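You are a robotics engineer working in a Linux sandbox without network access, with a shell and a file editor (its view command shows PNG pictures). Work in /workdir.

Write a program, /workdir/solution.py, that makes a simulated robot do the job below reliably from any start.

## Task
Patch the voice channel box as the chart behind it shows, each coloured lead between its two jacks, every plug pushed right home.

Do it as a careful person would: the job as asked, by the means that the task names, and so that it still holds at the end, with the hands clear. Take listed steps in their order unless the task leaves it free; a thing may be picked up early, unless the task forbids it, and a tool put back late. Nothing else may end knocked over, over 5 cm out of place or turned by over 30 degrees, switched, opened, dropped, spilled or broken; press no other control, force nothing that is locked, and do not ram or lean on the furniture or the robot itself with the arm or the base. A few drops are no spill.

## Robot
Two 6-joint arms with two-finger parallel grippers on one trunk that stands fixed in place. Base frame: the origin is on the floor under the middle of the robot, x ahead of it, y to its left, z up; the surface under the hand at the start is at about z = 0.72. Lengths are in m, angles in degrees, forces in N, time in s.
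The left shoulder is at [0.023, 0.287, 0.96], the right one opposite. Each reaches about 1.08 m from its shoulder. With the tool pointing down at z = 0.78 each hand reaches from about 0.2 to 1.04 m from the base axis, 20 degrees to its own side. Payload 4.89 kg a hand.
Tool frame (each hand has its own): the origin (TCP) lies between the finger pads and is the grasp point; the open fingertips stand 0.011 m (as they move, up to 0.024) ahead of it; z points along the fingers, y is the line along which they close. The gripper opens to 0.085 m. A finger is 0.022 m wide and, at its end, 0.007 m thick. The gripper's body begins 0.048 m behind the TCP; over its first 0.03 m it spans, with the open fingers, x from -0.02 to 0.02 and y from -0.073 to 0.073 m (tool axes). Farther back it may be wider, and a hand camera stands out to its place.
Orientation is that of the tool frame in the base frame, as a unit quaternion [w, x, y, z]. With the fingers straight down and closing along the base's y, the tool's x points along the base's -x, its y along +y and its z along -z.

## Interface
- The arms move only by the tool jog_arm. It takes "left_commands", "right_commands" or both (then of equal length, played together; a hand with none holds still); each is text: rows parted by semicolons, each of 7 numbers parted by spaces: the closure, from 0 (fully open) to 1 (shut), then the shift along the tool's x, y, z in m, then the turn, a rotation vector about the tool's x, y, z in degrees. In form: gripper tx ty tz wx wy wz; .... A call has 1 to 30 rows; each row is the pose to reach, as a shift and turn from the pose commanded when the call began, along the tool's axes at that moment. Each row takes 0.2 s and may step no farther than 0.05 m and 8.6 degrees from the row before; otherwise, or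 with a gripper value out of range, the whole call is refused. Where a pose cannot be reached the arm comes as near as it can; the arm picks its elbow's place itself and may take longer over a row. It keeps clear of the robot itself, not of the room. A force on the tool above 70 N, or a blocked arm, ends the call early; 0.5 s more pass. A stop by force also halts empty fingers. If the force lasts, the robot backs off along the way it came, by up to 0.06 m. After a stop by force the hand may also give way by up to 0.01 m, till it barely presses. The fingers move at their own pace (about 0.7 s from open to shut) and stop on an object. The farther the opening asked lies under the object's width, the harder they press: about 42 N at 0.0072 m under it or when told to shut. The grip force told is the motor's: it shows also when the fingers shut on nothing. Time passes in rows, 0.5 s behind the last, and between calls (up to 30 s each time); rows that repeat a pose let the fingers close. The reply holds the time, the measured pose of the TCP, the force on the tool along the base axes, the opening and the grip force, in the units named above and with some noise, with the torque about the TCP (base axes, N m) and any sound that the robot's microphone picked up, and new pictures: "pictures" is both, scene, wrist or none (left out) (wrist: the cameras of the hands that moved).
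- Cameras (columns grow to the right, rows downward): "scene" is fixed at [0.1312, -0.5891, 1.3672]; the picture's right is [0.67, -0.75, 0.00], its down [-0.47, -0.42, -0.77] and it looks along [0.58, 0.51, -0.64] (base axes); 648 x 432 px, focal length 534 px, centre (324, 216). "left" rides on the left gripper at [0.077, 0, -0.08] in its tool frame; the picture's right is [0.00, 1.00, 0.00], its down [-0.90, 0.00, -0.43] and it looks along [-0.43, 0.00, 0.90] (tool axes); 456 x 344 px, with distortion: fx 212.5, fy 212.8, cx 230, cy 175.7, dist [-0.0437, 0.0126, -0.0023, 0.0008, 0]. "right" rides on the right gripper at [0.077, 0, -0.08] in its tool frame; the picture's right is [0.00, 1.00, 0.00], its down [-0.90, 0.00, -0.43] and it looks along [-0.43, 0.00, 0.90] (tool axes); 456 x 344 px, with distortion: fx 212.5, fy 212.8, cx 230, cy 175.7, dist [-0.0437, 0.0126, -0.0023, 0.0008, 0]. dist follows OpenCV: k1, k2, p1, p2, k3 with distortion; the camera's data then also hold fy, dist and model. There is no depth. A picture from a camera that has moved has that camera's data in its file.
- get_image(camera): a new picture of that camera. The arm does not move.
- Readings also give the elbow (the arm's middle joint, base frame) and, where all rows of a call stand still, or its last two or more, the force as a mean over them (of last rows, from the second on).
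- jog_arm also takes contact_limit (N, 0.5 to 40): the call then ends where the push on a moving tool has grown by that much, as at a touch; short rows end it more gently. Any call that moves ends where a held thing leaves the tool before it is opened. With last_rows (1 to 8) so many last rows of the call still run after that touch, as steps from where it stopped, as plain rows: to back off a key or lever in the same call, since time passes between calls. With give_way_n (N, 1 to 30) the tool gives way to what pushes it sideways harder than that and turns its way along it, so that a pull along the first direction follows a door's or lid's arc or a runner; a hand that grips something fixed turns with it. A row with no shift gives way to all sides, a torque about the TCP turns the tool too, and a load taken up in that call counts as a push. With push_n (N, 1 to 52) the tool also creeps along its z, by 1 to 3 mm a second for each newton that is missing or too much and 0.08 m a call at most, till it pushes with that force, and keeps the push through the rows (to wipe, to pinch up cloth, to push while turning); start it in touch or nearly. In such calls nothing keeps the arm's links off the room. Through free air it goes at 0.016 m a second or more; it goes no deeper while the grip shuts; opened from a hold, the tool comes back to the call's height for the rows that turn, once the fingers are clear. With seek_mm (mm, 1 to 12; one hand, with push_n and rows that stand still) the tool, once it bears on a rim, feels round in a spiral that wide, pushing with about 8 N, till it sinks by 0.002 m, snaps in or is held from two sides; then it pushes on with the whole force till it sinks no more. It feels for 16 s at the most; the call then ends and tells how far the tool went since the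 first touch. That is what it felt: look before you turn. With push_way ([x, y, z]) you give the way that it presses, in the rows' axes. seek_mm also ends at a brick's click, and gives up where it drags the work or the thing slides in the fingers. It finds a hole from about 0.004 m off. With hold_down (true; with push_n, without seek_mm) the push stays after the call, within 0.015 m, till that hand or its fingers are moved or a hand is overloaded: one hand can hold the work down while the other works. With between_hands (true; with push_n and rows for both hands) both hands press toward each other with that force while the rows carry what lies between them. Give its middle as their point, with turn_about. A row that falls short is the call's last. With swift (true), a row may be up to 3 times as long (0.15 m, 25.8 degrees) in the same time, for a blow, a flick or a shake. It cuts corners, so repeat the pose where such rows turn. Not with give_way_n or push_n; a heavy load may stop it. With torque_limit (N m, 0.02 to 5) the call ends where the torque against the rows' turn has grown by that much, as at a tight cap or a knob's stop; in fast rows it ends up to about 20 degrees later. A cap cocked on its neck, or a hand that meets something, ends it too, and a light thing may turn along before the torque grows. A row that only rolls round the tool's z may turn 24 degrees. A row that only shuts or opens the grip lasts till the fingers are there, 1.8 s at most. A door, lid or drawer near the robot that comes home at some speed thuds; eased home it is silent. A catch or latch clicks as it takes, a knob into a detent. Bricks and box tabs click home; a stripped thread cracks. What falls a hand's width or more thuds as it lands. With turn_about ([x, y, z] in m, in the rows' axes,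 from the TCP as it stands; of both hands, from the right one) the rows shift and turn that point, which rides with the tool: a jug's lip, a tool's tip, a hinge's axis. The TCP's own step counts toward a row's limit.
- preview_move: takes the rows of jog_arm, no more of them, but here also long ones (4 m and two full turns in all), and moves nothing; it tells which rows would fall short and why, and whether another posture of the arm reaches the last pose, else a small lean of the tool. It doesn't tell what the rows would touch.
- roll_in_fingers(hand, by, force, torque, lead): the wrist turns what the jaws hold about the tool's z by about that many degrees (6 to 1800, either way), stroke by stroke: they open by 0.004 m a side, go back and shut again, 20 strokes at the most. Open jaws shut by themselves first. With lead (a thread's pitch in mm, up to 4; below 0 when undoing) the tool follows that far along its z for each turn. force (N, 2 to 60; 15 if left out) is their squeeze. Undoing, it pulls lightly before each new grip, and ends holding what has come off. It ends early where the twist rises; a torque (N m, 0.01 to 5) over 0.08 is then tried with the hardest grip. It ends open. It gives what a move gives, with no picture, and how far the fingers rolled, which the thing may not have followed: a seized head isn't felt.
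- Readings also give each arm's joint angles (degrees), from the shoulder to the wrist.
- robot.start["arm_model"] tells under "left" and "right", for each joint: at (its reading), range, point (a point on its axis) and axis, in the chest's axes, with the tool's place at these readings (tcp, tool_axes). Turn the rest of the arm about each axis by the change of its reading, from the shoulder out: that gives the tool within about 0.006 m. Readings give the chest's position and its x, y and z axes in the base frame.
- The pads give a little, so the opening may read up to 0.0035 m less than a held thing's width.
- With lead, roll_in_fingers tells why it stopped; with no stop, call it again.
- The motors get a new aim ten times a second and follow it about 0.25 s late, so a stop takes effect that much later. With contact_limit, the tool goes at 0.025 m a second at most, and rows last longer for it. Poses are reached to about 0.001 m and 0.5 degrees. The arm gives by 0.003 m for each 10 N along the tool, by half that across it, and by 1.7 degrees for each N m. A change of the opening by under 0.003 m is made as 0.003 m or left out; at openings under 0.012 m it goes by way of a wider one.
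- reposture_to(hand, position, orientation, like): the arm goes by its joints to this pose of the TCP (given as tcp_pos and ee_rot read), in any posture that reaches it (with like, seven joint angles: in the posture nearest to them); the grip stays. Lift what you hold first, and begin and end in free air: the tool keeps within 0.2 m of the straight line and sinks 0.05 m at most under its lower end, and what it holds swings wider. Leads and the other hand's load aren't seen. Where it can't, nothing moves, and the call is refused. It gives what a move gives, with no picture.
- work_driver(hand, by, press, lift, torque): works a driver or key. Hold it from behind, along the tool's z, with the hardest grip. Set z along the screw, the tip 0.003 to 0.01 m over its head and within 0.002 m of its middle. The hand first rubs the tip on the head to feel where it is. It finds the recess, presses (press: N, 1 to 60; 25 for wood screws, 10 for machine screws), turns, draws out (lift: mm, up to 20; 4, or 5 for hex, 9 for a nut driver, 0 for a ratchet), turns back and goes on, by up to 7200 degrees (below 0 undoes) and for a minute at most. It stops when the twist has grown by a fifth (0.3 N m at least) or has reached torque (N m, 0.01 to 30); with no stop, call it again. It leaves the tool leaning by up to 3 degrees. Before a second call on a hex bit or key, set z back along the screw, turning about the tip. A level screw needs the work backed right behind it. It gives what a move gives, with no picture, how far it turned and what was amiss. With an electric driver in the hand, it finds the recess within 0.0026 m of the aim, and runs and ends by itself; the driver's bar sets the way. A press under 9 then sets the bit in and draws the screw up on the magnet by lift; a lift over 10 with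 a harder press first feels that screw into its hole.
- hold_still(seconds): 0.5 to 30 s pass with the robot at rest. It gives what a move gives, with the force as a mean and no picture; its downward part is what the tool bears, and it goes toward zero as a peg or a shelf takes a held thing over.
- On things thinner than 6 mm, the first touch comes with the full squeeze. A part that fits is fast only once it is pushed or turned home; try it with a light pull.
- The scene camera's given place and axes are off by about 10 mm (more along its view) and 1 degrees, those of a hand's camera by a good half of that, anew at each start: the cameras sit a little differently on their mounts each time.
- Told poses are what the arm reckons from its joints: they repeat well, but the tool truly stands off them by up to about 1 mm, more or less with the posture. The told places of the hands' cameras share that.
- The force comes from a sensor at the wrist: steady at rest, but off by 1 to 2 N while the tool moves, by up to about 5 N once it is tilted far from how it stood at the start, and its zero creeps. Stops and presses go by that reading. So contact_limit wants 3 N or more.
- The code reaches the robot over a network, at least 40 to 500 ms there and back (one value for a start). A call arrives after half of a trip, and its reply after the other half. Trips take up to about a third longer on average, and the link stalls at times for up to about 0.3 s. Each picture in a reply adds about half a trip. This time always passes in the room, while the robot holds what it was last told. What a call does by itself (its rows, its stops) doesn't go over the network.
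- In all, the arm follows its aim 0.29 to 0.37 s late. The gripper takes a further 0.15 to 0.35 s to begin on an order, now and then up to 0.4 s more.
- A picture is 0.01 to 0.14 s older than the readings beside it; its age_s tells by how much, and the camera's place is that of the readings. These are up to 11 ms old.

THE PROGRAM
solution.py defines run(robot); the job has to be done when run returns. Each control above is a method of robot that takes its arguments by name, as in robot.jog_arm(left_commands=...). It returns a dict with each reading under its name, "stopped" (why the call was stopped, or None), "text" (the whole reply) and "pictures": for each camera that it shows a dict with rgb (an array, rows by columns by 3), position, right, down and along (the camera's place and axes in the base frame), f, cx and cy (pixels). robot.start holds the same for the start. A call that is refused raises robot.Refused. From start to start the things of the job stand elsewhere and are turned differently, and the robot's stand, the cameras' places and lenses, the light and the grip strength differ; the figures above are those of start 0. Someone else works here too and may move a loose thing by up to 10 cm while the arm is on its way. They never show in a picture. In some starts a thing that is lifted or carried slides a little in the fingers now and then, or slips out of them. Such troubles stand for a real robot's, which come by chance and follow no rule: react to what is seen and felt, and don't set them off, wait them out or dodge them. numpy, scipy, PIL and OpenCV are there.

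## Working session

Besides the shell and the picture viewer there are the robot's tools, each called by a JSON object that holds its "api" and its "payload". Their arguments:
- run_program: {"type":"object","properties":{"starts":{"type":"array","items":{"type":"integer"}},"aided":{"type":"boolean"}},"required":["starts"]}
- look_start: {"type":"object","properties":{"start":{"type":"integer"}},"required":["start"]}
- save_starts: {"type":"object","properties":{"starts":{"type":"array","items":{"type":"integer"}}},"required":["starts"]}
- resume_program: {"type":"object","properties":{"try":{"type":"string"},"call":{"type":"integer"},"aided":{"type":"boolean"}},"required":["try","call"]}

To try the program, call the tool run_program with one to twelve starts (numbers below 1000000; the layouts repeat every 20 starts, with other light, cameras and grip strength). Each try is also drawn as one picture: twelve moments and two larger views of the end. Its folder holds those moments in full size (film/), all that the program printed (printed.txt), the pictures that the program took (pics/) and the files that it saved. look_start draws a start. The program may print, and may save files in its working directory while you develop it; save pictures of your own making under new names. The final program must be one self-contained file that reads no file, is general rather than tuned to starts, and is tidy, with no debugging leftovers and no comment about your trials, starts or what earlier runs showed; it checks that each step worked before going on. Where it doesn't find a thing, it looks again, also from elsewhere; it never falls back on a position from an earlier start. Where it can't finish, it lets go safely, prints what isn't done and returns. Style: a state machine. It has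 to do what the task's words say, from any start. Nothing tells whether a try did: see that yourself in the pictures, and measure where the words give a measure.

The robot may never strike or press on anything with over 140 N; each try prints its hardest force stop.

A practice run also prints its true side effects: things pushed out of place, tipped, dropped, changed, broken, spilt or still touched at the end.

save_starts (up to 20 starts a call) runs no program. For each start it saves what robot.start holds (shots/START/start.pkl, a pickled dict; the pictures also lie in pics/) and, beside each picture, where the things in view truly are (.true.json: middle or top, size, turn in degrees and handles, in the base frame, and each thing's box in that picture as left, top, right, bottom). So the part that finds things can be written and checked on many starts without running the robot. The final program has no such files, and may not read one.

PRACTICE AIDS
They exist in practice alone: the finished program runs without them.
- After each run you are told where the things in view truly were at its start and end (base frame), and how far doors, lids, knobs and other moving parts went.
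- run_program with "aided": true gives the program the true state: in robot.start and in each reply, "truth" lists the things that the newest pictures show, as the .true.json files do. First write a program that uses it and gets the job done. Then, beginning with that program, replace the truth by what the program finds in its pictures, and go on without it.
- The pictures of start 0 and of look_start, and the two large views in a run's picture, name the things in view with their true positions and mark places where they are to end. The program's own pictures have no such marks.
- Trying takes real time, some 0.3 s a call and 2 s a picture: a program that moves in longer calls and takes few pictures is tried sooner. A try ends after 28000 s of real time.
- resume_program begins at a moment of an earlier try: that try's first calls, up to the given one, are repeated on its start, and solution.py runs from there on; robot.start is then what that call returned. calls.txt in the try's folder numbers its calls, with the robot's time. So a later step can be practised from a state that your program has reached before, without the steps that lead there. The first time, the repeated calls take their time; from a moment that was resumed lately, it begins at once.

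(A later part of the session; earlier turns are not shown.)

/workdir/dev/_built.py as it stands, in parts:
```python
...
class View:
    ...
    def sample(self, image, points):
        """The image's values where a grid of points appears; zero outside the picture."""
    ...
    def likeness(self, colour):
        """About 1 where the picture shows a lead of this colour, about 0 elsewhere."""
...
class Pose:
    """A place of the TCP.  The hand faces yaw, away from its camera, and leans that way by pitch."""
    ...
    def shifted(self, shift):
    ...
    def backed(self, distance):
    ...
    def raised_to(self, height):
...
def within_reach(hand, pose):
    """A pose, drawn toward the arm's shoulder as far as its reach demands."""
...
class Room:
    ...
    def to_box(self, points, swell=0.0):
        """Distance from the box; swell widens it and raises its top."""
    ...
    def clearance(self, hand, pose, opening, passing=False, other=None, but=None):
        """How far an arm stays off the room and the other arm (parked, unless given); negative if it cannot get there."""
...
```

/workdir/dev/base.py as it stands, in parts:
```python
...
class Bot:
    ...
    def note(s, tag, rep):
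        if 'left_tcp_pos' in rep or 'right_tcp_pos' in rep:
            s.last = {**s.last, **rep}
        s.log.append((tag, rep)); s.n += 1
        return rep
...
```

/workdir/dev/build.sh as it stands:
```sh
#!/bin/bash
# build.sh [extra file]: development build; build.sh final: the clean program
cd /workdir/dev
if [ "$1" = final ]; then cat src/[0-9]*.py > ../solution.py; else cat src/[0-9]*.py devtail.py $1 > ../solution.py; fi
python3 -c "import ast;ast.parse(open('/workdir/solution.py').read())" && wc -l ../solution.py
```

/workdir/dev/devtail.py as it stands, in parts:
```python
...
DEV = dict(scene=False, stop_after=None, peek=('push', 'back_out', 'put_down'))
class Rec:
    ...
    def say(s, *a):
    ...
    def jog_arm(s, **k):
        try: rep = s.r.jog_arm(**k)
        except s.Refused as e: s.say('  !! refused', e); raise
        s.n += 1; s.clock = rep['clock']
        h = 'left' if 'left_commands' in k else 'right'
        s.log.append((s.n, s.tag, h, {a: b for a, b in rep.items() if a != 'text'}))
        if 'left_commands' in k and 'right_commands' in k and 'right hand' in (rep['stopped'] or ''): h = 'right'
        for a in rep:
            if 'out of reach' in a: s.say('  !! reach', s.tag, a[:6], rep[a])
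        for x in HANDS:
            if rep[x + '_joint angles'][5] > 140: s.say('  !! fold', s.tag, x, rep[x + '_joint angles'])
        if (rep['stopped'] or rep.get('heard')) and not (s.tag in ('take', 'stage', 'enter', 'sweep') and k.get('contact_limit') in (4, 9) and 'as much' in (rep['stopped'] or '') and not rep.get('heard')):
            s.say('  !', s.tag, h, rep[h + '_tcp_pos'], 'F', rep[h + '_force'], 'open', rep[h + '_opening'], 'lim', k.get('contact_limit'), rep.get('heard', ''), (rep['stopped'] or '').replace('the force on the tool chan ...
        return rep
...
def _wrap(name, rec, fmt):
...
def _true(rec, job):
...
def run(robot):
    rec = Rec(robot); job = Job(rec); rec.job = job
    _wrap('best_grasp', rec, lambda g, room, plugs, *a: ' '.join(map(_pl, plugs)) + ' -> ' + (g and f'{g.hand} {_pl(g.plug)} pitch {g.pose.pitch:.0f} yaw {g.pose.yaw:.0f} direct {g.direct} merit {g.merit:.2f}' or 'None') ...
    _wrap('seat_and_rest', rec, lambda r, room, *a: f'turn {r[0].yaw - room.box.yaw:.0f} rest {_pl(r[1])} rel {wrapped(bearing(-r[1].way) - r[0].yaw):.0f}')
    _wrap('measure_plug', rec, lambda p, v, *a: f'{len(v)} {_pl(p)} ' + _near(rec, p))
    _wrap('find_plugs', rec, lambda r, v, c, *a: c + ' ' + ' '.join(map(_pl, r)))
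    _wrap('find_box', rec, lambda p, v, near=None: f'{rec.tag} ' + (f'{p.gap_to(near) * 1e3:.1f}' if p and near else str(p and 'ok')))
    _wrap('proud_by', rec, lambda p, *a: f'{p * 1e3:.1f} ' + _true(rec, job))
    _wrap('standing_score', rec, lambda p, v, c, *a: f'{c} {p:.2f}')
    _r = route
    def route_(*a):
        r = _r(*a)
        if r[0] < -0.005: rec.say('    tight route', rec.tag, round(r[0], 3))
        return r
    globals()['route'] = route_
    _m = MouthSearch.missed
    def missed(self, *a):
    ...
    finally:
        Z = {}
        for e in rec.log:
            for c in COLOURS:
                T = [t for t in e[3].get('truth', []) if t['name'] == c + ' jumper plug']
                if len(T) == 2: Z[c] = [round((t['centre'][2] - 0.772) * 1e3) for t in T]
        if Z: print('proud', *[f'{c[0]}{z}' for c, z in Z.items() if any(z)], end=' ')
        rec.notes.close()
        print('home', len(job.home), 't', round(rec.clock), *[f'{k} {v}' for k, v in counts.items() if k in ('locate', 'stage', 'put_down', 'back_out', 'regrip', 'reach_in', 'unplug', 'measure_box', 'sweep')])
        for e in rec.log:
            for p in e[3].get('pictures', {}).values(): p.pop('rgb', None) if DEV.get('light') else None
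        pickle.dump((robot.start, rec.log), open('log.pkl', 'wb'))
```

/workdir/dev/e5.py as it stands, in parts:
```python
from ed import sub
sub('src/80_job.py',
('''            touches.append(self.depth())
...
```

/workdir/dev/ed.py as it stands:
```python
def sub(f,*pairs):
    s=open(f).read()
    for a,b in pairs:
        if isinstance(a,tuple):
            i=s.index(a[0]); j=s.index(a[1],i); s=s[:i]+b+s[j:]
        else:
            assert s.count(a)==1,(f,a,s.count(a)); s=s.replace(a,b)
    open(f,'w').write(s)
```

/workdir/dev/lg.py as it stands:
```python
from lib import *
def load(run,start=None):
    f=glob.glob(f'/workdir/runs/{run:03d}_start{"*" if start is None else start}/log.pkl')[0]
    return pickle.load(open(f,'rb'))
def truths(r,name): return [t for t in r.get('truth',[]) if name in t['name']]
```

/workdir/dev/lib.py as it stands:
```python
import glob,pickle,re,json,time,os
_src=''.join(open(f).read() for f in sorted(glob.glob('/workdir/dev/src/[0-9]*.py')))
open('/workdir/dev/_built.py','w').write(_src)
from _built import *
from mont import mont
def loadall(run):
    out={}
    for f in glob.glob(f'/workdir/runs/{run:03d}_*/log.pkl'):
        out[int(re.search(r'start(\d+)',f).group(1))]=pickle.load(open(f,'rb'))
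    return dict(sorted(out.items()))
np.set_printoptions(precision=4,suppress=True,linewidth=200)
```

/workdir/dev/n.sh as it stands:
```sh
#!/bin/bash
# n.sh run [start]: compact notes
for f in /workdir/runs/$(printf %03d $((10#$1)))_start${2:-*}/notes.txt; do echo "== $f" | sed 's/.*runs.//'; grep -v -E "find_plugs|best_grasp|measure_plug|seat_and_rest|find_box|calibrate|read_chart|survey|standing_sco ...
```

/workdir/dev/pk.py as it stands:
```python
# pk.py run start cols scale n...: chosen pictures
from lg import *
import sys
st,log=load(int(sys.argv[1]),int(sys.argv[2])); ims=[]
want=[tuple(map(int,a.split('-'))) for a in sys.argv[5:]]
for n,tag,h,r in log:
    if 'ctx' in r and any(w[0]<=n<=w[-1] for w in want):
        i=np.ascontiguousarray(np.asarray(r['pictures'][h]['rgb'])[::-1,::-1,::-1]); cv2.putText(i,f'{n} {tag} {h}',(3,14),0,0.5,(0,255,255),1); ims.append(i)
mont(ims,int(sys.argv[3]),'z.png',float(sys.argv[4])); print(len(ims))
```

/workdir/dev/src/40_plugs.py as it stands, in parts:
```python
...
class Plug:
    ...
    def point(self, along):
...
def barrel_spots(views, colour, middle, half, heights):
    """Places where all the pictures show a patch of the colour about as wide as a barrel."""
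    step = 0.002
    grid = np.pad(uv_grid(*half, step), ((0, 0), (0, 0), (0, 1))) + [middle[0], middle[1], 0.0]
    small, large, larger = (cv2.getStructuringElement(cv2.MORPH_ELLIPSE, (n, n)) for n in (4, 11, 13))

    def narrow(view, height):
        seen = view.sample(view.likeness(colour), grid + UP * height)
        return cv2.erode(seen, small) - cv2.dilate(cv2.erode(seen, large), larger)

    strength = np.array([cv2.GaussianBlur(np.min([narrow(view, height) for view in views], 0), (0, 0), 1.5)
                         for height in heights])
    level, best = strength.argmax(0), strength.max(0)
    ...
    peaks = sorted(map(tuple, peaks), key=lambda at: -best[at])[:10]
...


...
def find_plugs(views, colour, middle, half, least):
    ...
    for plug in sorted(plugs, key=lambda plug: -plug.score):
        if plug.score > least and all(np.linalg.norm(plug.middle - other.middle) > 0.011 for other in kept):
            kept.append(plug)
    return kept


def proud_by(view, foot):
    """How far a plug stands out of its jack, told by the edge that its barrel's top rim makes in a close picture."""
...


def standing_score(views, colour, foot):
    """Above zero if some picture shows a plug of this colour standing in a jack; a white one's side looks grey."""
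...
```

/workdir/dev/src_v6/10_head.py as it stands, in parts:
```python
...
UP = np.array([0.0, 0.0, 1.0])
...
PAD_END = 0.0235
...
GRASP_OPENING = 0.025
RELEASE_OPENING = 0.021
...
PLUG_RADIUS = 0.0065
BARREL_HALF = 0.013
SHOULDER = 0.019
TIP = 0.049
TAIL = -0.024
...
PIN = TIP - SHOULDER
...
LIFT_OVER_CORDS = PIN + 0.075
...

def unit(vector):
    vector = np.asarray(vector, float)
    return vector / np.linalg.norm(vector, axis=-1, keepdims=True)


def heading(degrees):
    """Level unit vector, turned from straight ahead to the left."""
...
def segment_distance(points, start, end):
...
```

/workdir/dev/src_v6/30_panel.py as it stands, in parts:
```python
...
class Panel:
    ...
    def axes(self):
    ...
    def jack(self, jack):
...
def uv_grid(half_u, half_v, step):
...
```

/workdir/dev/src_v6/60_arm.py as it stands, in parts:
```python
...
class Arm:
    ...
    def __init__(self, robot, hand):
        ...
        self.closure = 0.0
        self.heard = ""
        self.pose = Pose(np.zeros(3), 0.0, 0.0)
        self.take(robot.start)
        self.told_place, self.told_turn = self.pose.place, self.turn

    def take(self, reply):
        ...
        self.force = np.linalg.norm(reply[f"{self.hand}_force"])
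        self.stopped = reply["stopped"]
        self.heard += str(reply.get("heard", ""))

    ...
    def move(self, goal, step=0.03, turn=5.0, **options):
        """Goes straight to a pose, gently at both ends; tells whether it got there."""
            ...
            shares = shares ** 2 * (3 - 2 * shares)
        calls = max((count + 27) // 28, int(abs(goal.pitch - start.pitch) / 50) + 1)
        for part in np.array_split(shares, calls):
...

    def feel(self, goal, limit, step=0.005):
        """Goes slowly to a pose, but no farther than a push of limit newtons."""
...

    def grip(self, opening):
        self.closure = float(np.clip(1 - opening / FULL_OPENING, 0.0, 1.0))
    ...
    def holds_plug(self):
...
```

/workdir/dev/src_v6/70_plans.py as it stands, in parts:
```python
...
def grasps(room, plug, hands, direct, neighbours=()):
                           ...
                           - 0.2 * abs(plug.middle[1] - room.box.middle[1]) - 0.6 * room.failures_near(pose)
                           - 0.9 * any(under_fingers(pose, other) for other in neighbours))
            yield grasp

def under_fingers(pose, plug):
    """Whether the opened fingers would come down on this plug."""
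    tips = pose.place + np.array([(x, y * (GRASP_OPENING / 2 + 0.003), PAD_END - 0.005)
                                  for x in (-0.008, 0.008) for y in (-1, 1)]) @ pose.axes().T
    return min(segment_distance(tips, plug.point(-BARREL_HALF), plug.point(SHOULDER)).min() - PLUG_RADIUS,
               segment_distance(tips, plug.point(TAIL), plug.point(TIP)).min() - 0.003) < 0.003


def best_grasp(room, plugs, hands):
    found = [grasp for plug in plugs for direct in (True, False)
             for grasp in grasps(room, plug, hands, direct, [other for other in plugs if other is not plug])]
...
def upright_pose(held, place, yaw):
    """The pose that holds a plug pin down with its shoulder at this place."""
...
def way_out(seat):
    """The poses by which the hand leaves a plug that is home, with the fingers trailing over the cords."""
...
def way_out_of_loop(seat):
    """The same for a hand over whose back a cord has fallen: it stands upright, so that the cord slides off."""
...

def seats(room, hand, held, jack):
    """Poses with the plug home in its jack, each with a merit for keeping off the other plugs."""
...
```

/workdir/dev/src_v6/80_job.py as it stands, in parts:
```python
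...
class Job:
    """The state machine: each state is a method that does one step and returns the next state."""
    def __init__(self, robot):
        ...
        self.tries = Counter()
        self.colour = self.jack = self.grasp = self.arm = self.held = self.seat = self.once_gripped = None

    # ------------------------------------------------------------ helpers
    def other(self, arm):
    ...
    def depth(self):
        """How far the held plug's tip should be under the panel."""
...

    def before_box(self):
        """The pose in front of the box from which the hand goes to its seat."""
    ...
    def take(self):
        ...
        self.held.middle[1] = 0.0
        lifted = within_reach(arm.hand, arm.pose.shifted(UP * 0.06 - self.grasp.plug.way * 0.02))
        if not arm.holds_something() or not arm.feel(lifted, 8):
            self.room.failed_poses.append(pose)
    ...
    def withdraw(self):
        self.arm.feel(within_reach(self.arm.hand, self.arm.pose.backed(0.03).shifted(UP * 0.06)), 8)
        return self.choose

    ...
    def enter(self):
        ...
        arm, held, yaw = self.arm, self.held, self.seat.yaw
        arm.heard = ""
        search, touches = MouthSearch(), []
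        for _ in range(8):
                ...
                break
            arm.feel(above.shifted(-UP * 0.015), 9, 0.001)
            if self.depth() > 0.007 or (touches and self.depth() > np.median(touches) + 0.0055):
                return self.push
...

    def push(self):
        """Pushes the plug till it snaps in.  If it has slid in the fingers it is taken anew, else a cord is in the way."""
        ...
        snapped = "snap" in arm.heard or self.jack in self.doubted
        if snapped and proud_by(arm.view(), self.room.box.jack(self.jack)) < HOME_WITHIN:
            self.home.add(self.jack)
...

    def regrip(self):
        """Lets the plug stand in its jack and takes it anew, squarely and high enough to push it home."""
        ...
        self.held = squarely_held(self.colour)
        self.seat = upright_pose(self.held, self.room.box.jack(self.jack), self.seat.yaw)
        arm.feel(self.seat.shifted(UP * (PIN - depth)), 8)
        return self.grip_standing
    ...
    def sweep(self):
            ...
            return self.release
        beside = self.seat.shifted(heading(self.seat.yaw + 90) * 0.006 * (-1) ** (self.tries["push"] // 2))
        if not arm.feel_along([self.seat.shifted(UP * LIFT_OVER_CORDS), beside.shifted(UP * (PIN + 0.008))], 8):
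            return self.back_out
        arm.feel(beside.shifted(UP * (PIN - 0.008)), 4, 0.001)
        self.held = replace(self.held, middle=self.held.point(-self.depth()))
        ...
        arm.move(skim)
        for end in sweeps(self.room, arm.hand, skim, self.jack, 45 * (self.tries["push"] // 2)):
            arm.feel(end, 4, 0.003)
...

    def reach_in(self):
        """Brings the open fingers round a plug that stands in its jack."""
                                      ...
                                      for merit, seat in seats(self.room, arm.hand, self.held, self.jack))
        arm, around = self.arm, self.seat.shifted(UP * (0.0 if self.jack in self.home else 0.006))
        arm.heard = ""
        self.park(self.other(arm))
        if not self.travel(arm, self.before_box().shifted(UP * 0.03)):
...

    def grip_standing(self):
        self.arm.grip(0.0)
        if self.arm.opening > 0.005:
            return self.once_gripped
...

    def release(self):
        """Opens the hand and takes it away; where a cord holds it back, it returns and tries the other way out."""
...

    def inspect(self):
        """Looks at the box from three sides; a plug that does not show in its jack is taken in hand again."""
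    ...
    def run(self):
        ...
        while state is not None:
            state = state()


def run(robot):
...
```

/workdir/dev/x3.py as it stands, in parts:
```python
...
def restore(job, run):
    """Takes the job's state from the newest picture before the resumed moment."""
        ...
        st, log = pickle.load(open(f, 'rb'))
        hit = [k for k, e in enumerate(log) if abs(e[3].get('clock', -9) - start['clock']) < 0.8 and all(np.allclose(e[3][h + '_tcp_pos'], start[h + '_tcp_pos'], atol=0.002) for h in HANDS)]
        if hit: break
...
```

```bash
cd /workdir/dev; sed -i 's/for n in (4, 11, 13))/for n in (4, 15, 17))/' src/40_plugs.py; python3 tp.py; rm -f z.png; python3 pk.py 38 10 4 0.9 336-338 388-390 435-437 481-483; ./n.sh 38 10 | cut -c1-150 | sed -n 30,110p
```

```text
38/19/793 0.37 15.0 [(0.85, 3), (0.65, 140), (0.6, 130)]
38/19/801 0.4 15.0 [(0.88, 3), (0.81, 1), (0.67, 137), (0.61, 153)]
38/19/814 0.49 0.0 [(0.9, 2), (0.74, 32), (0.67, 140), (0.62, 114)]
38/19/821 0.38 15.0 [(0.87, 2), (0.8, 40), (0.64, 116)]
38/19/827 0.42 15.0 [(0.78, 3), (0.72, 41), (0.64, 140), (0.62, 133)]
38/19/833 0.37 15.0 [(0.85, 4), (0.65, 140), (0.62, 148)]
38/19/841 0.4 15.0 [(0.82, 2), (0.68, 138), (0.65, 147), (0.61, 157)]
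38/19/851 0.55 15.0 [(0.67, 5)]
38/19/858 0.4 15.0 [(0.84, 5), (0.81, 42), (0.65, 147), (0.64, 141)]
38/19/864 0.41 15.0 [(0.88, 3), (0.71, 41), (0.63, 121), (0.62, 135)]
38/19/870 0.37 15.0 [(0.88, 2), (0.85, 2), (0.65, 138), (0.64, 136)]
38/19/874 0.41 15.0 [(0.74, 37), (0.66, 137), (0.64, 142), (0.53, 150)]
38/19/892 0.38 15.0 [(0.85, 4), (0.8, 41), (0.65, 140), (0.62, 130)]
38/19/898 0.42 15.0 [(0.89, 3), (0.69, 38), (0.63, 139), (0.63, 123)]
8
[216] locate white I3 
[244] carry white I3 
[247] line_up white I3 
[249] enter white I3 true 43.2 -41.4 6.5 tilt 0 pitch 50
[252] push white I3 true 1.2 -0.9 25.5 tilt 0 pitch 51
[253] ! push right [0.6775, -0.0652, 0.7903] F [0.1, -3.7, 19.9] o132 lim 27 snap 
[255] proud_by -0.2 true 1.2 -0.9 6.5 tilt 1 pitch 50
[255] release white I3 true 1.2 -0.9 6.5 tilt 1 pitch 50
[263] locate yellow O2 
[290] stage yellow O2 
[300] let_go yellow O2 
[305] locate yellow O2 
[326] give_up_grasp yellow O2 
[330] locate yellow O2 
[349] give_up_grasp yellow O2 
[353] locate yellow O2 
[376] give_up_grasp yellow O2 
[382] locate yellow O2 
[402] give_up_grasp yellow O2 
[407] locate yellow O2 
[425] give_up_grasp yellow O2 
[429] locate yellow O2 
[448] give_up_grasp yellow O2 
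[453] locate yellow O2 
[471] give_up_grasp yellow O2 
[475] locate yellow O2 
[496] give_up_grasp yellow O2 
[500] locate yellow O2 
[520] give_up_grasp yellow O2 
[525] locate yellow O2 
[548] give_up_grasp yellow O2 
[551] locate yellow O2 
[570] give_up_grasp yellow O2 
[574] locate yellow O2 
[596] stage yellow O2 
[605] let_go yellow O2 
[611] locate yellow O2 
[641] carry yellow O2 
[650] line_up yellow O2 
[652] enter yellow O2 true 2.0 -0.3 110.5 tilt 3 pitch 45
[654] missed [0.5 0. 0.1] true 0.7 0.3 35.5 tilt 4 pitch 46
[658] push yellow O2 true 0.7 0.3 26.5 tilt 0 pitch 42
[659] ! push right [0.7183, -0.0111, 0.7933] F [-2.4, -5.7, 21.8] o141 lim 27 snap 
[661] proud_by 0.0 true 0.7 0.3 6.5 tilt 1 pitch 42
[661] release yellow O2 true 0.7 0.3 6.5 tilt 1 pitch 42
[668] locate yellow I4 
[696] carry yellow I4 
[699] line_up yellow I4 
[701] enter yellow I4 true 42.8 82.0 6.5 tilt 0 pitch 55
[704] push yellow I4 true 0.9 -1.1 25.5 tilt 1 pitch 56
[705] ! push right [0.6821, -0.1063, 0.791] F [-0.5, -3.5, 25.0] o132 lim 27 snap 
[707] proud_by 0.0 true 1.0 -0.1 5.5 tilt 0 pitch 56
[707] release yellow I4 true 1.0 -0.1 5.5 tilt 0 pitch 56
[715] locate red O0 
[738] stage red O0 
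[748] let_go red O0 
[753] locate red O0 
[777] carry red O0 
[785] line_up red O0 
[787] enter red O0 true 0.4 0.5 110.5 tilt 2 pitch 45
[790] push red O0 true 0.2 -0.5 26.5 tilt 1 pitch 45
[791] ! push left [0.7072, 0.0591, 0.7954] F [-1.5, 3.5, 26.7] o132 lim 27 snap 
[793] proud_by -0.8 true 0.2 -0.5 6.5 tilt 0 pitch 46
[793] release red O0 true 0.2 -0.5 6.5 tilt 0 pitch 46
[800] locate red I2 
[825] stage red I2 
[830] ! stage left [0.5703, 0.0306, 1.107] F [2.9, 0.2, -0.8] o137 lim 3.5 r23 contact
[836] let_go red I2 
[841] locate red I2 
[864] carry red I2 
[867] line_up red I2 
[869] enter red I2 true 42.6 81.3 6.5 tilt 0 pitch 55
[872] push red I2 true 0.5 -0.6 25.5 tilt 1 pitch 56
[873] ! push left [0.6733, -0.0252, 0.7941] F [2.9, -0.4, 2.6] o132 lim 27 snap r20 contact
[874] proud_by -1.2 true 0.5 -0.6 6.5 tilt 1 pitch 58
[874] release red I2 true 0.5 -0.6 6.5 tilt 1 pitch 58
[878] inspect red I2 
[892] reach_in blue O3 
[898] grip_standing blue O3 true 1.5 -0.3 6.5 tilt 0 pitch 45
[900] push blue O3 true 1.5 -0.3 6.5 tilt 1 pitch 45
[903] proud_by 3.8 true 1.5 -0.3 6.5 tilt 1 pitch 45
```

View /workdir/dev/z.png

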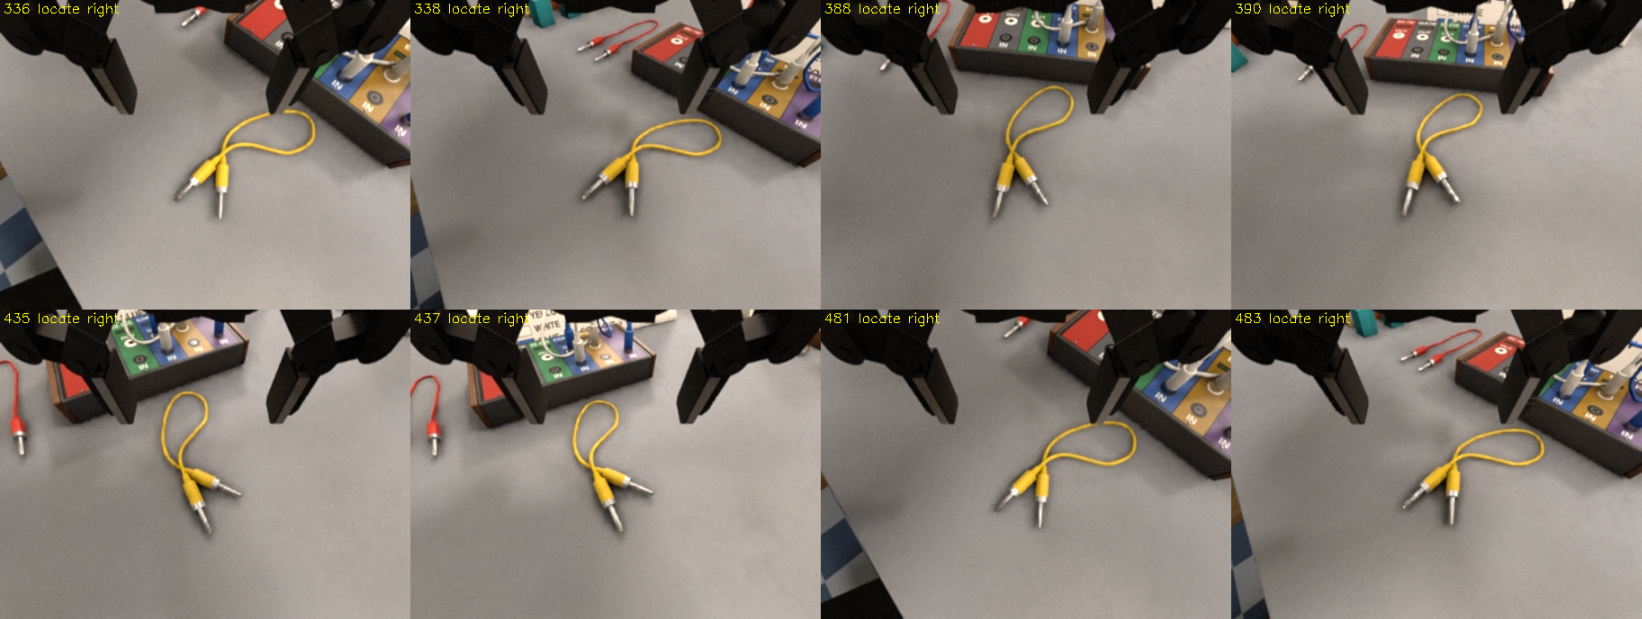

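```bash
cd /workdir/dev; awk '{n=substr($1,2)+0} n>=300 && n<=600' ../runs/038_start10/notes.txt | grep -v 'find_box\|locate yellow' | cut -c1-260 | head -48; awk '{n=substr($1,2)+0} n>=878' ../runs/038_start10/notes.txt | grep  'standing_score\|proud\|unplug\|inspect\|!' | cut -c1-120 | head -50
```

```text
[300 804s] let_go yellow ('OUT', 2) 
[309 821s]     find_plugs yellow (0.503,-0.036,0.726 b-174 e0 s0.85) (0.546,-0.034,0.726 b146 e0 s0.71)
[313 826s]     find_plugs yellow (0.504,-0.036,0.726 b-175 e0 s0.88) (0.516,-0.053,0.726 b-137 e0 s0.88)
[313 826s]     best_grasp (0.504,-0.036,0.726 b-175 e0 s0.88) (0.516,-0.053,0.726 b-137 e0 s0.88) -> left (0.516,-0.053,0.726 b-137 e0 s0.88) pitch -45 yaw 43 direct True merit 0.89
[323 851s]     measure_plug 3 (0.516,-0.055,0.726 b-136 e0 s0.88) err along -0.4 side 1.3 up 0.5 rise 0
[326 860s] give_up_grasp yellow ('OUT', 2) 
[334 882s]     find_plugs yellow (0.504,-0.035,0.726 b-174 e0 s0.84) (0.549,-0.033,0.726 b143 e0 s0.73)
[338 888s]     find_plugs yellow (0.503,-0.035,0.726 b-174 e0 s0.88) (0.517,-0.054,0.726 b-135 e0 s0.88) (0.525,-0.043,0.726 b61 e0 s0.83)
[338 888s]     best_grasp (0.503,-0.035,0.726 b-174 e0 s0.88) (0.517,-0.054,0.726 b-135 e0 s0.88) (0.525,-0.043,0.726 b61 e0 s0.83) -> right (0.525,-0.043,0.726 b61 e0 s0.83) pitch -45 yaw -119 direct True merit 0.94
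[346 908s]     measure_plug 3 (0.525,-0.044,0.726 b63 e0 s0.83) err along -41.0 side 6.5 up 0.5 rise 0
[349 916s] give_up_grasp yellow ('OUT', 2) 
[357 936s]     find_plugs yellow (0.503,-0.035,0.726 b-176 e0 s0.85) (0.545,-0.033,0.726 b149 e0 s0.71)
[361 941s]     find_plugs yellow (0.517,-0.054,0.726 b-137 e0 s0.88) (0.504,-0.035,0.726 b-177 e0 s0.88) (0.519,-0.037,0.726 b-13 e0 s0.84)
[361 941s]     best_grasp (0.517,-0.054,0.726 b-137 e0 s0.88) (0.504,-0.035,0.726 b-177 e0 s0.88) (0.519,-0.037,0.726 b-13 e0 s0.84) -> right (0.504,-0.035,0.726 b-177 e0 s0.88) pitch -45 yaw 3 direct True merit 0.87
[373 963s]     measure_plug 3 (0.502,-0.035,0.726 b-175 e0 s0.89) err along -1.5 side 1.9 up 0.5 rise -5
[376 973s] give_up_grasp yellow ('OUT', 2) 
[386 992s]     find_plugs yellow (0.516,-0.054,0.726 b-138 e0 s0.84) (0.520,-0.037,0.726 b-13 e0 s0.81) (0.546,-0.034,0.726 b146 e0 s0.71)
[390 998s]     find_plugs yellow (0.504,-0.035,0.726 b-176 e0 s0.89) (0.517,-0.053,0.726 b-138 e0 s0.87) (0.520,-0.036,0.726 b-12 e0 s0.83)
[390 998s]     best_grasp (0.504,-0.035,0.726 b-176 e0 s0.89) (0.517,-0.053,0.726 b-138 e0 s0.87) (0.520,-0.036,0.726 b-12 e0 s0.83) -> left (0.520,-0.036,0.726 b-12 e0 s0.83) pitch -45 yaw -192 direct True merit 0.85
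[399 1024s]     measure_plug 3 (0.519,-0.038,0.726 b-14 e0 s0.84) err along -18.6 side -29.6 up 0.5 rise 0
[402 1033s] give_up_grasp yellow ('OUT', 2) 
[411 1059s]     find_plugs yellow (0.504,-0.035,0.726 b-175 e0 s0.84) (0.546,-0.029,0.726 b47 e0 s0.66)
[415 1066s]     find_plugs yellow (0.517,-0.054,0.726 b-134 e0 s0.89) (0.504,-0.034,0.726 b-176 e0 s0.89) (0.525,-0.044,0.726 b62 e0 s0.83)
[415 1066s]     best_grasp (0.517,-0.054,0.726 b-134 e0 s0.89) (0.504,-0.034,0.726 b-176 e0 s0.89) (0.525,-0.044,0.726 b62 e0 s0.83) -> right (0.517,-0.054,0.726 b-134 e0 s0.89) pitch 30 yaw 46 direct False merit 0.52
[422 1078s]     measure_plug 3 (0.518,-0.054,0.726 b-134 e0 s0.88) err along 1.9 side 1.0 up 0.5 rise 0
[425 1088s] give_up_grasp yellow ('OUT', 2) 
[433 1104s]     find_plugs yellow (0.515,-0.049,0.726 b-139 e0 s0.83) (0.545,-0.028,0.726 b147 e0 s0.73) (0.494,-0.036,0.775 b-175 e61 s0.64)
[437 1110s]     find_plugs yellow (0.502,-0.031,0.726 b-175 e0 s0.89) (0.515,-0.048,0.726 b-139 e0 s0.88) (0.518,-0.032,0.726 b-12 e0 s0.84)
[437 1110s]     best_grasp (0.502,-0.031,0.726 b-175 e0 s0.89) (0.515,-0.048,0.726 b-139 e0 s0.88) (0.518,-0.032,0.726 b-12 e0 s0.84) -> right (0.518,-0.032,0.726 b-12 e0 s0.84) pitch -45 yaw 168 direct True merit 0.84
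[445 1131s]     measure_plug 3 (0.519,-0.033,0.726 b-13 e0 s0.83) err along -19.7 side -29.5 up 0.5 rise 0
[448 1140s] give_up_grasp yellow ('OUT', 2) 
[457 1161s]     find_plugs yellow (0.502,-0.030,0.726 b-174 e0 s0.85) (0.546,-0.028,0.726 b145 e0 s0.73)
[461 1166s]     find_plugs yellow (0.502,-0.030,0.726 b-175 e0 s0.88) (0.515,-0.048,0.726 b-138 e0 s0.87) (0.518,-0.031,0.726 b-11 e0 s0.84)
[461 1166s]     best_grasp (0.502,-0.030,0.726 b-175 e0 s0.88) (0.515,-0.048,0.726 b-138 e0 s0.87) (0.518,-0.031,0.726 b-11 e0 s0.84) -> right (0.502,-0.030,0.726 b-175 e0 s0.88) pitch 30 yaw 5 direct False merit 0.48
[468 1179s]     measure_plug 3 (0.503,-0.031,0.726 b-174 e0 s0.85) err along 1.2 side 1.6 up 0.5 rise -4
[471 1189s] give_up_grasp yellow ('OUT', 2) 
[479 1204s]     find_plugs yellow (0.502,-0.030,0.726 b-174 e0 s0.85) (0.548,-0.029,0.726 b141 e0 s0.74)
[483 1210s]     find_plugs yellow (0.502,-0.030,0.726 b-174 e0 s0.88) (0.516,-0.049,0.726 b-137 e0 s0.88) (0.519,-0.031,0.726 b-12 e0 s0.84)
[483 1210s]     best_grasp (0.502,-0.030,0.726 b-174 e0 s0.88) (0.516,-0.049,0.726 b-137 e0 s0.88) (0.519,-0.031,0.726 b-12 e0 s0.84) -> left (0.516,-0.049,0.726 b-137 e0 s0.88) pitch -45 yaw 43 direct True merit 0.46
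[493 1236s]     measure_plug 3 (0.515,-0.050,0.726 b-137 e0 s0.89) err along -0.2 side 1.6 up 0.5 rise 0
[496 1244s] give_up_grasp yellow ('OUT', 2) 
[504 1266s]     find_plugs yellow (0.500,-0.026,0.726 b-176 e0 s0.85) (0.544,-0.025,0.726 b146 e0 s0.73)
[508 1271s]     find_plugs yellow (0.502,-0.026,0.726 b-176 e0 s0.88) (0.514,-0.044,0.726 b-140 e0 s0.88) (0.517,-0.027,0.726 b-13 e0 s0.84)
[508 1271s]     best_grasp (0.502,-0.026,0.726 b-176 e0 s0.88) (0.514,-0.044,0.726 b-140 e0 s0.88) (0.517,-0.027,0.726 b-13 e0 s0.84) -> left (0.517,-0.027,0.726 b-13 e0 s0.84) pitch -45 yaw -193 direct True merit 0.59
[517 1297s]     measure_plug 3 (0.518,-0.028,0.726 b-14 e0 s0.83) err along -20.9 side -29.5 up 0.5 rise 0
[520 1306s] give_up_grasp yellow ('OUT', 2) 
[529 1332s]     find_plugs yellow (0.501,-0.026,0.726 b-176 e0 s0.85) (0.546,-0.025,0.726 b143 e0 s0.73)
[533 1337s]     find_plugs yellow (0.502,-0.026,0.726 b-176 e0 s0.88) (0.517,-0.027,0.726 b-12 e0 s0.84)
[878 2243s] inspect red ('IN', 2) 
[890 2272s]     standing_score blue -0.05
[890 2272s]     standing_score red 0.43
[890 2272s]     standing_score red 0.56
[890 2272s]     standing_score blue 0.55
[890 2272s]     standing_score yellow 0.48
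[890 2272s]     standing_score yellow 0.47
[890 2272s]     standing_score white 0.57
[890 2272s]     standing_score white 0.30
[903 2307s]     proud_by 3.8 true 1.5 -0.3 6.5 tilt 1 pitch 45
[908 2316s]   ! push left [0.7202, -0.0613, 0.7979] F [1.6, -0.6, 0.6] open 0.0132 lim 27  stopped in row 10 (left hand)
[909 2316s]     proud_by 2.8 true 1.5 -0.3 6.5 tilt 0 pitch 46
[913 2326s]   ! sweep left [0.7198, -0.0604, 0.8363] F [1.4, 0.4, -0.4] open 0.0132 lim 35 pop 
[914 2329s]   ! sweep left [0.7201, -0.0605, 0.8569] F [0.5, 0.5, -1.7] open 0.0132 lim 8  stopped in row 7 (left hand):
[916 2330s]   ! back_out left [0.7198, -0.0599, 0.862] F [-0.1, 1.5, -5.1] open 0.0132 lim 8  stopped in row 4 (left han
[917 2332s]   ! stage left [0.7202, -0.0598, 0.8681] F [-0.1, 1.5, -6.3] open 0.0132 lim 8  stopped in row 4 (left hand)
[921 2339s]   ! withdraw left [0.713, -0.0601, 0.8785] F [1.4, 0.5, -1.2] open 0.0256 lim 8  stopped in row 9 (left hand
[1011 2556s]   ! stage left [0.5266, -0.168, 1.1039] F [3.3, -0.1, -1.2] open 0.0132 lim 3.5  stopped in row 26 (left ha
[1082 2754s]   ! stage right [0.537, -0.1663, 1.1024] F [-1.2, 2.2, -0.8] open 0.0132 lim 3.5  stopped in row 25 (right 
[1128 2879s]   ! push right [0.7178, -0.0586, 0.7989] F [0.7, -2.2, 1.5] open 0.0132 lim 27  stopped in row 19 (right ha
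[1133 2888s]   ! push right [0.7179, -0.0583, 0.7974] F [-0.2, -1.7, 1.4] open 0.0132 lim 27 snap stopped in row 10 (rig
[1134 2888s]     proud_by 3.5 true 1.7 -0.5 7.2 tilt 0 pitch 47
[1138 2899s]   ! sweep right [0.7169, -0.0587, 0.8351] F [-0.3, -1.5, -2.0] open 0.0132 lim 35 pop 
[1154 2940s]   ! push right [0.7171, -0.0579, 0.7998] F [-0.2, -2.8, 24.7] open 0.0132 lim 27 snap 
[1156 2941s]     proud_by 1.0 true 1.7 -0.5 6.2 tilt 0 pitch 46
[1161 2950s]   ! push right [0.7169, -0.0583, 0.7963] F [0.1, -1.9, -0.3] open 0.0132 lim 27  stopped in row 11 (right h
[1162 2950s]     proud_by 2.2 true 1.7 -0.5 6.2 tilt 0 pitch 46
[1166 2960s]   ! sweep right [0.7163, -0.0584, 0.8352] F [-0.3, -1.9, -1.1] open 0.0132 lim 35 pop 
[1182 3001s]   ! push right [0.7169, -0.0582, 0.7987] F [0.3, -2.7, 22.7] open 0.0132 lim 27 snap 
[1184 3002s]     proud_by 0.8 true 1.7 -0.5 6.2 tilt 0 pitch 46
[1188 3017s] inspect blue ('OUT', 3) 
[1199 3039s]     standing_score blue 0.33
[1199 3039s]     standing_score red 0.42
[1199 3039s]     standing_score red 0.55
[1199 3039s]     standing_score blue 0.55
[1199 3039s]     standing_score yellow 0.45
[1199 3039s]     standing_score yellow 0.48
[1199 3039s]     standing_score white 0.56
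[1199 3039s]     standing_score white 0.36
```

```bash
cd /workdir/dev; python3 - <<'E'
from ed import sub
sub('src/10_head.py',(('HOME_WITHIN','\n\ndef unit'),'''STANDING = 0.008
EASY_PUSH, HARD_PUSH = 16.0, 25.0
TWIST = 140.0
MOST_TRIES = 18
'''))
sub('src/40_plugs.py',
("""        if plug.score > least and all(np.linalg.norm(plug.middle - other.middle) > 0.011 for other in kept):
""","""        gaps = [segment_distance(plug.middle, other.point(TAIL), other.point(SHOULDER)) for other in kept]
        if plug.score > least and min(gaps, default=1.0) > 0.0095:
"""),
("about as wide as a barrel.","about as wide as one or two barrels."),
(('def proud_by','def standing_score'),'''def cord_cover(view, colour, foot):
    """How much of a jack's ring a cord of this colour hides; a white one is assumed, for it does not show there."""
    grid = np.pad(uv_grid(0.008, 0.008, 0.001), ((0, 0), (0, 0), (0, 1)))
    seen = view.sample(view.likeness(colour), foot + grid)[np.linalg.norm(grid, axis=-1) < 0.008]
    return 0.02 if colour == "white" else np.mean(seen > 0.5)


'''))
sub('src/60_arm.py',
("""        self.heard = ""
""","""        self.heard = ""
        self.unloaded = 0.0
"""),
("""        self.stopped = reply["stopped"]
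""","""        self.upthrust = reply.get(f"{self.hand}_mean force", reply[f"{self.hand}_force"])[2]
        self.stopped = reply["stopped"]
"""),
("int(abs(goal.pitch - start.pitch) / 50) + 1)","int(abs(goal.pitch - start.pitch) / 50) + 1)"),
("""    def grip(self, opening):""","""    def leave(self, ways):
        \"\"\"Goes off by the first of these ways on which no cord holds the hand back.\"\"\"
        start = self.pose
        for way in ways:
            passed = list(itertools.takewhile(lambda pose: self.feel(pose, 4), way))
            if len(passed) == len(way):
                break
            for pose in passed[::-1] or [start]:
                self.move(pose, 0.01)

    def tare(self):
        self.unloaded = self.upthrust

    def pressing(self):
        return self.upthrust - self.unloaded

    def grip(self, opening):"""))
sub('src/70_plans.py',
("""                           - 0.9 * any(under_fingers(pose, other) for other in neighbours))""",
"""                           - 1.8 * max((under_fingers(pose, other) for other in neighbours), default=0.0))"""),
(('def under_fingers','def best_grasp'),'''def under_fingers(pose, plug):
    """How squarely the opened fingers would come down on this plug, from 0 to 1."""
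    tips = pose.place + np.array([(x, y * (GRASP_OPENING / 2 + 0.003), PAD_END - 0.005)
                                  for x in (-0.008, 0.008) for y in (-1, 1)]) @ pose.axes().T
    gap = min(segment_distance(tips, plug.point(-BARREL_HALF), plug.point(SHOULDER)).min() - PLUG_RADIUS,
              segment_distance(tips, plug.point(TAIL), plug.point(TIP)).min() - 0.003)
    return np.interp(gap, [0.0, 0.0045], [1.0, 0.0])


'''),
('def seats(room','''def ways_up(room, hand, pose):
    """Ways by which the open hand leaves the table for a place beyond the reach of a loop that hangs from the box."""
    front, side = -heading(room.box.yaw), heading(room.box.yaw + 90)
    out = pose.backed(0.03)
    off_box = front * max(0.15 - room.to_box(out.place), 0.0)
    shifts = [off_box + UP * 0.05, off_box + front * 0.1, side * 0.1 + UP * 0.03, -side * 0.1 + UP * 0.03,
              -0.07 * pose.axes()[:, 2]]
    upright = sorted((within_reach(hand, Pose(out.place + shift, pose.yaw, 0.0)) for shift in shifts),
                     key=lambda at: room.clearance(hand, at, GRASP_OPENING) < 0.005)
    return [[out, at, within_reach(hand, at.raised_to(0.98))] for at in upright]


def seats(room'''))
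sub('src/80_job.py',
("""self.seat = self.once_gripped = None
""","""self.seat = None
        self.once_gripped = self.in_the_way = None
"""),
("""    def before_box(self):""","""    def standing_pose(self, yaw):
        \"\"\"The pose that has the fingers round the plug in its jack, where it stands higher until it is home.\"\"\"
        foot = self.room.box.jack(self.jack) + UP * STANDING * (self.jack not in self.home)
        return upright_pose(self.held, foot, yaw)

    def before_box(self):"""),
("""        lifted = within_reach(arm.hand, arm.pose.shifted(UP * 0.06 - self.grasp.plug.way * 0.02))
""","""        lifted = within_reach(arm.hand, Pose(arm.pose.place + UP * 0.06 - self.grasp.plug.way * 0.02, pose.yaw, 0.0))
"""),
("""        self.arm.feel(within_reach(self.arm.hand, self.arm.pose.backed(0.03).shifted(UP * 0.06)), 8)
""","""        self.arm.leave(ways_up(self.room, self.arm.hand, self.arm.pose))
"""),
("""        arm.heard = ""
        search, touches""","""        search, touches"""),
("""            arm.feel(above.shifted(-UP * 0.015), 9, 0.001)
""","""            arm.tare()
            arm.feel(above.shifted(-UP * 0.015), 9, 0.001)
"""),
(('    def push(self):','    def regrip(self):'),'''    def press(self, distance):
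        self.arm.move(replace(self.seat, place=self.arm.told_place - UP * distance))

    def push(self):
        """Pushes the plug in step by step.  It is home if it snaps in with ease, and not on a pinched cord."""
        arm = self.arm
        arm.heard = ""
        for _ in range(30):
            self.press(0.002)
            if "snap" in arm.heard or arm.stopped or arm.pressing() > HARD_PUSH or self.depth() > PIN + 0.008:
                break
        home = arm.pressing() < EASY_PUSH if "snap" in arm.heard else self.jack in self.doubted
        if arm.pressing() < EASY_PUSH:
            self.press(0.004)
        arm.move(replace(self.seat, place=arm.pose.place + UP * 0.001))
        if self.depth() < 0.010 and arm.holds_plug():
            return self.back_out
        self.room.seated[self.jack] = self.colour
        if home:
            self.home.add(self.jack)
            return self.release
        remedies = [self.push, self.sweep, self.push, self.sweep, self.push, self.make_way]
        self.once_gripped = remedies[self.tries["push"]]
        self.tries["push"] += 1
        return self.regrip

'''),
(("""        beside = self.seat.shifted(heading""","""        arm.feel(beside.shifted(UP * (PIN - 0.008))"""),"""        self.tries["sweep"] += 1
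        arm.feel(self.seat.shifted(UP * LIFT_OVER_CORDS), 4)
        view, foot = arm.view(), self.room.box.jack(self.jack)
        self.in_the_way = max({self.colour, *self.room.seated.values()},
                              key=lambda colour: cord_cover(view, colour, foot) - 0.02 * self.tries["twist", colour])
        beside = self.seat.shifted(heading(self.seat.yaw + 90) * 0.006 * (-1) ** self.tries["sweep"])
        if not arm.feel(beside.shifted(UP * (PIN + 0.008)), 8):
            return self.back_out
"""),
("""        self.seat = upright_pose(self.held, self.room.box.jack(self.jack), self.seat.yaw)
        skim""","""        self.seat = upright_pose(self.held, foot, self.seat.yaw)
        skim"""),
("""45 * (self.tries["push"] // 2)""","""45 * self.tries["sweep"]"""),
("""    def reach_in(self):""",'''    def make_way(self):
        """Leaves the plug standing clear of a cord that springs back under it, and goes for that cord's plug."""
        self.arm.feel(self.arm.pose.shifted(UP * STANDING), 20, 0.002)
        self.leave_seat()
        self.colour, self.once_gripped = self.in_the_way, self.twist
        self.jack = [jack for jack in self.wiring[self.colour] if jack in self.room.seated][-1]
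        return self.reach_in

    def swing(self, goal):
        """Swings the hand round the standing plug toward a yaw, as far as there is room; tells by how many degrees."""
        arm, start = self.arm, self.arm.pose.yaw
        for pose in map(self.standing_pose, np.linspace(start, goal, 7)[1:]):
            if self.room.clearance(arm.hand, pose, RELEASE_OPENING, but=self.jack) < 0.001 or not arm.feel(pose, 6):
                break
        return abs(arm.pose.yaw - start)

    def twist(self):
        """Turns a seated plug about its axis, stroke by stroke, which draws its cord's loop away from where it lay."""
        self.tries["twist", self.colour] += 1
        turned = 0.0
        for _ in range(6):
            self.arm.grip(RELEASE_OPENING)
            self.swing(self.room.box.yaw + 40)
            self.arm.grip(0.0)
            turned += self.swing(max(self.room.box.yaw - 40, self.arm.pose.yaw - TWIST + turned))
            if turned > TWIST - 15:
                break
        self.arm.grip(RELEASE_OPENING)
        self.swing(self.seat.yaw)
        return self.release

    def reach_in(self):'''),
("""        arm, around = self.arm, self.seat.shifted(UP * (0.0 if self.jack in self.home else 0.006))
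        arm.heard = ""
""","""        arm, around = self.arm, self.standing_pose(self.seat.yaw)
"""),
("""    def grip_standing(self):
""","""    def grip_standing(self):
        self.arm.tare()
"""),
(('    def release(self):','    def inspect(self):'),'''    def leave_seat(self):
        self.arm.grip(RELEASE_OPENING)
        seat = replace(self.seat, place=self.arm.pose.place)
        self.arm.leave([way_out(seat), way_out_of_loop(seat)] * 2)

    def release(self):
        self.leave_seat()
        return self.choose

'''))
sub('devtail.py',("""    _wrap('proud_by', rec, lambda p, *a: f'{p * 1e3:.1f} ' + _true(rec, job))
""","""    _wrap('cord_cover', rec, lambda p, v, c, *a: f'{c} {p:.3f}')
    _p = Job.press; steps = []
    def press(self, d):
        _p(self, d); steps.append(f"{self.depth() * 1e3:.0f}:{self.arm.pressing():.0f}{'S' if 'snap' in self.arm.heard else ''}")
    Job.press = press
"""),
("""            state = state()
""","""            state = state()
            if steps: rec.say('    steps', *steps, '->', state.__name__); steps.clear()
"""),("'measure_box', 'sweep')]","'measure_box', 'sweep', 'twist')]"),
("(s.tag in ('take', 'stage', 'enter', 'sweep')","(s.tag in ('take', 'stage', 'enter')"))
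E
grep -n "def uv_grid" -A6 src/30_panel.py; cat n.sh; cat resume.py - > x3.py <<'E'
def dev_first(job):
    restore(job, 38); job.tries["push"] = 3; job.once_gripped = job.sweep
    DEV['stop_after'] = None
    return job.push
E
./build.sh x3.py; grep -n "" ../runs/038_start16/calls.txt | sed -n 314,318p | cut -c1-150
```

```text
65:def uv_grid(half_u, half_v, step):
66-    u = np.arange(-round(half_u / step), round(half_u / step) + 1) * step
67-    v = np.arange(-round(half_v / step), round(half_v / step) + 1) * step
68-    return np.stack(np.meshgrid(u, v), -1)
69-
70-
71-def panel_colours(uv):
#!/bin/bash
# n.sh run [start]: compact notes
for f in /workdir/runs/$(printf %03d $((10#$1)))_start${2:-*}/notes.txt; do echo "== $f" | sed 's/.*runs.//'; grep -v -E "find_plugs|best_grasp|measure_plug|seat_and_rest|find_box|calibrate|read_chart|survey|standing_score" $f | sed -E "s/ [0-9]+s\]/]/; s/\('(I|O)[A-Z]*', ([0-9])\)/\1\2/; s/stopped in row ([0-9]+) \([a-z]+ hand\):/r\1/; s/ open 0.0/ o/; s/ +/ /g" | cut -c1-150; done
1800 ../solution.py
314:314 846.2 s jog_arm
315:315 850.4 s jog_arm
316:316 850.5 s get_image
317:317 855.0 s jog_arm
318:318 856.8 s jog_arm
```

{"api": "resume_program", "payload": {"try": "038_start16", "call": 316, "aided": true}}

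```text
start 16: the program ran to its end; ended at 846 s after 0 calls; force stops 0; side effects: jumper white b is still touched; picture: runs/046_start16/film.png
truly, at the start (base frame, m): red jumper lead middle [0.686, 0.248, 0.723]; red jumper plug middle [0.569, 0.25, 0.727], turned -115.0 degrees; red jumper plug middle [0.584, 0.283, 0.727], turned -115.0 degrees; yellow jumper lead middle [0.65, -0.114, 0.723]; yellow jumper plug middle [0.542, -0.089, 0.727], turned -66.0 degrees; yellow jumper plug middle [0.557, -0.122, 0.727], turned -66.0 degrees; white jumper lead middle [0.832, 0.446, 0.723]; white jumper plug middle [0.738, 0.378, 0.727], turned -63.0 degrees; white jumper plug middle [0.721, 0.41, 0.727], turned -63.0 degrees; blue jumper lead middle [0.84, -0.129, 0.723]; blue jumper plug middle [0.741, -0.095, 0.727], turned -91.0 degrees; blue jumper plug middle [0.741, -0.131, 0.727], turned -91.0 degrees; low diffuser block middle [0.635, 0.475, 0.747], turned -87.0 degrees; hinge post middle [0.501, -0.427, 0.741], turned -90.0 degrees; low diffuser block middle [0.71, 0.475, 0.747], turned -88.0 degrees; short diffuser block middle [0.635, 0.55, 0.735], turned -94.0 degrees
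truly, at the end (base frame, m): red jumper lead middle [0.686, 0.248, 0.723]; red jumper plug middle [0.569, 0.25, 0.727], turned -115.0 degrees; red jumper plug middle [0.584, 0.283, 0.727], turned -115.0 degrees; yellow jumper lead middle [0.65, -0.114, 0.723]; white jumper lead middle [0.733, 0.027, 0.824]; white jumper plug middle [0.759, 0.022, 0.772], turned -125.0 degrees; white jumper plug middle [0.737, 0.105, 0.801], turned 80.0 degrees; blue jumper lead middle [0.721, 0.044, 0.799]; blue jumper plug middle [0.71, -0.011, 0.772], turned -85.0 degrees; blue jumper plug middle [0.766, 0.062, 0.772], turned 24.0 degrees; voice channel box middle [0.768, 0.083, 0.743], turned -100.0 degrees; voice chain chart middle [0.986, 0.036, 0.853], turned -92.0 degrees; low diffuser block middle [0.71, 0.475, 0.747], turned -88.0 degrees; tall diffuser block middle [0.785, 0.475, 0.772], turned -94.0 degrees; low diffuser block middle [0.635, 0.475, 0.747], turned -87.0 degrees; short diffuser block middle [0.635, 0.55, 0.735], turned -94.0 degrees
Traceback (most recent call last):
  File "solution.py", line 1744, in run
    state = globals().get('dev_first', lambda j: j.find_box)(job)
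  File "solution.py", line 1798, in dev_first
    restore(job, 38); job.tries["push"] = 3; job.once_gripped = job.sweep
    ~~~~~~~^^^^^^^^^
  File "solution.py", line 1778, in restore
    else: raise RuntimeError('no match')
          ^^^^^^^^^^^^^^^^^^^^^^^^^^^^^^
RuntimeError: no match

home 0 t 0
```

```bash
cd /workdir/dev; python3 - <<'E'
from ed import sub
sub('resume.py',("abs(e[3].get('clock', -9) - start['clock']) < 0.8","abs(e[3].get('clock', -99) - start['clock']) < 25"),("atol=0.002","atol=0.0015"))
from lg import *
st,log=load(38,16); s2,_=load(46,16)
print(s2['clock'],s2['right_tcp_pos'])
for n,t,h,r in log[310:319]: print(n,t,r.get('clock'),r.get('right_tcp_pos'))
E
cat resume.py - > x3.py <<'E'
def dev_first(job):
    restore(job, 38); job.tries["push"] = 3
    return job.push
E
./build.sh x3.py
```

```text
845.6 [0.7173, 0.1092, 0.8265]
311 enter 840.7 [0.7054, 0.0741, 0.8325]
312 enter 843.0 [0.7062, 0.0745, 0.8317]
313 enter 844.4 [0.7062, 0.0746, 0.833]
314 enter 846.2 [0.7036, 0.0749, 0.8299]
315 enter 850.4 [0.704, 0.0748, 0.8165]
316 push None None
317 push 855.0 [0.7041, 0.0745, 0.7979]
318 regrip 856.8 [0.7043, 0.0745, 0.7972]
319 regrip 858.5 [0.7056, 0.0743, 0.8006]
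1799 ../solution.py
```

```bash
cd /workdir/dev; cat > x4.py <<'E'
def dev_setup(rec, job):
    done = set(); _push = Job.push
    def push(self):
        state = _push(self); key = (self.colour, self.jack[0])
        victim = {('white', 'IN'): 'blue', ('red', 'IN'): 'yellow', ('yellow', 'IN'): 'yellow'}.get(key)
        if victim and key not in done and self.jack in self.home:
            done.add(key); self.home.discard(self.jack); self.in_the_way = victim; self.once_gripped = self.make_way
            return self.regrip
        return state
    Job.push = push
    _s = Job.swing
    def swing(self, goal):
        r = _s(self, goal); rec.say('    swing', round(goal - self.room.box.yaw), round(r), self.arm.opening, _true(rec, job)); return r
    Job.swing = swing
E
./build.sh x4.py
```

```text
1783 ../solution.py
```

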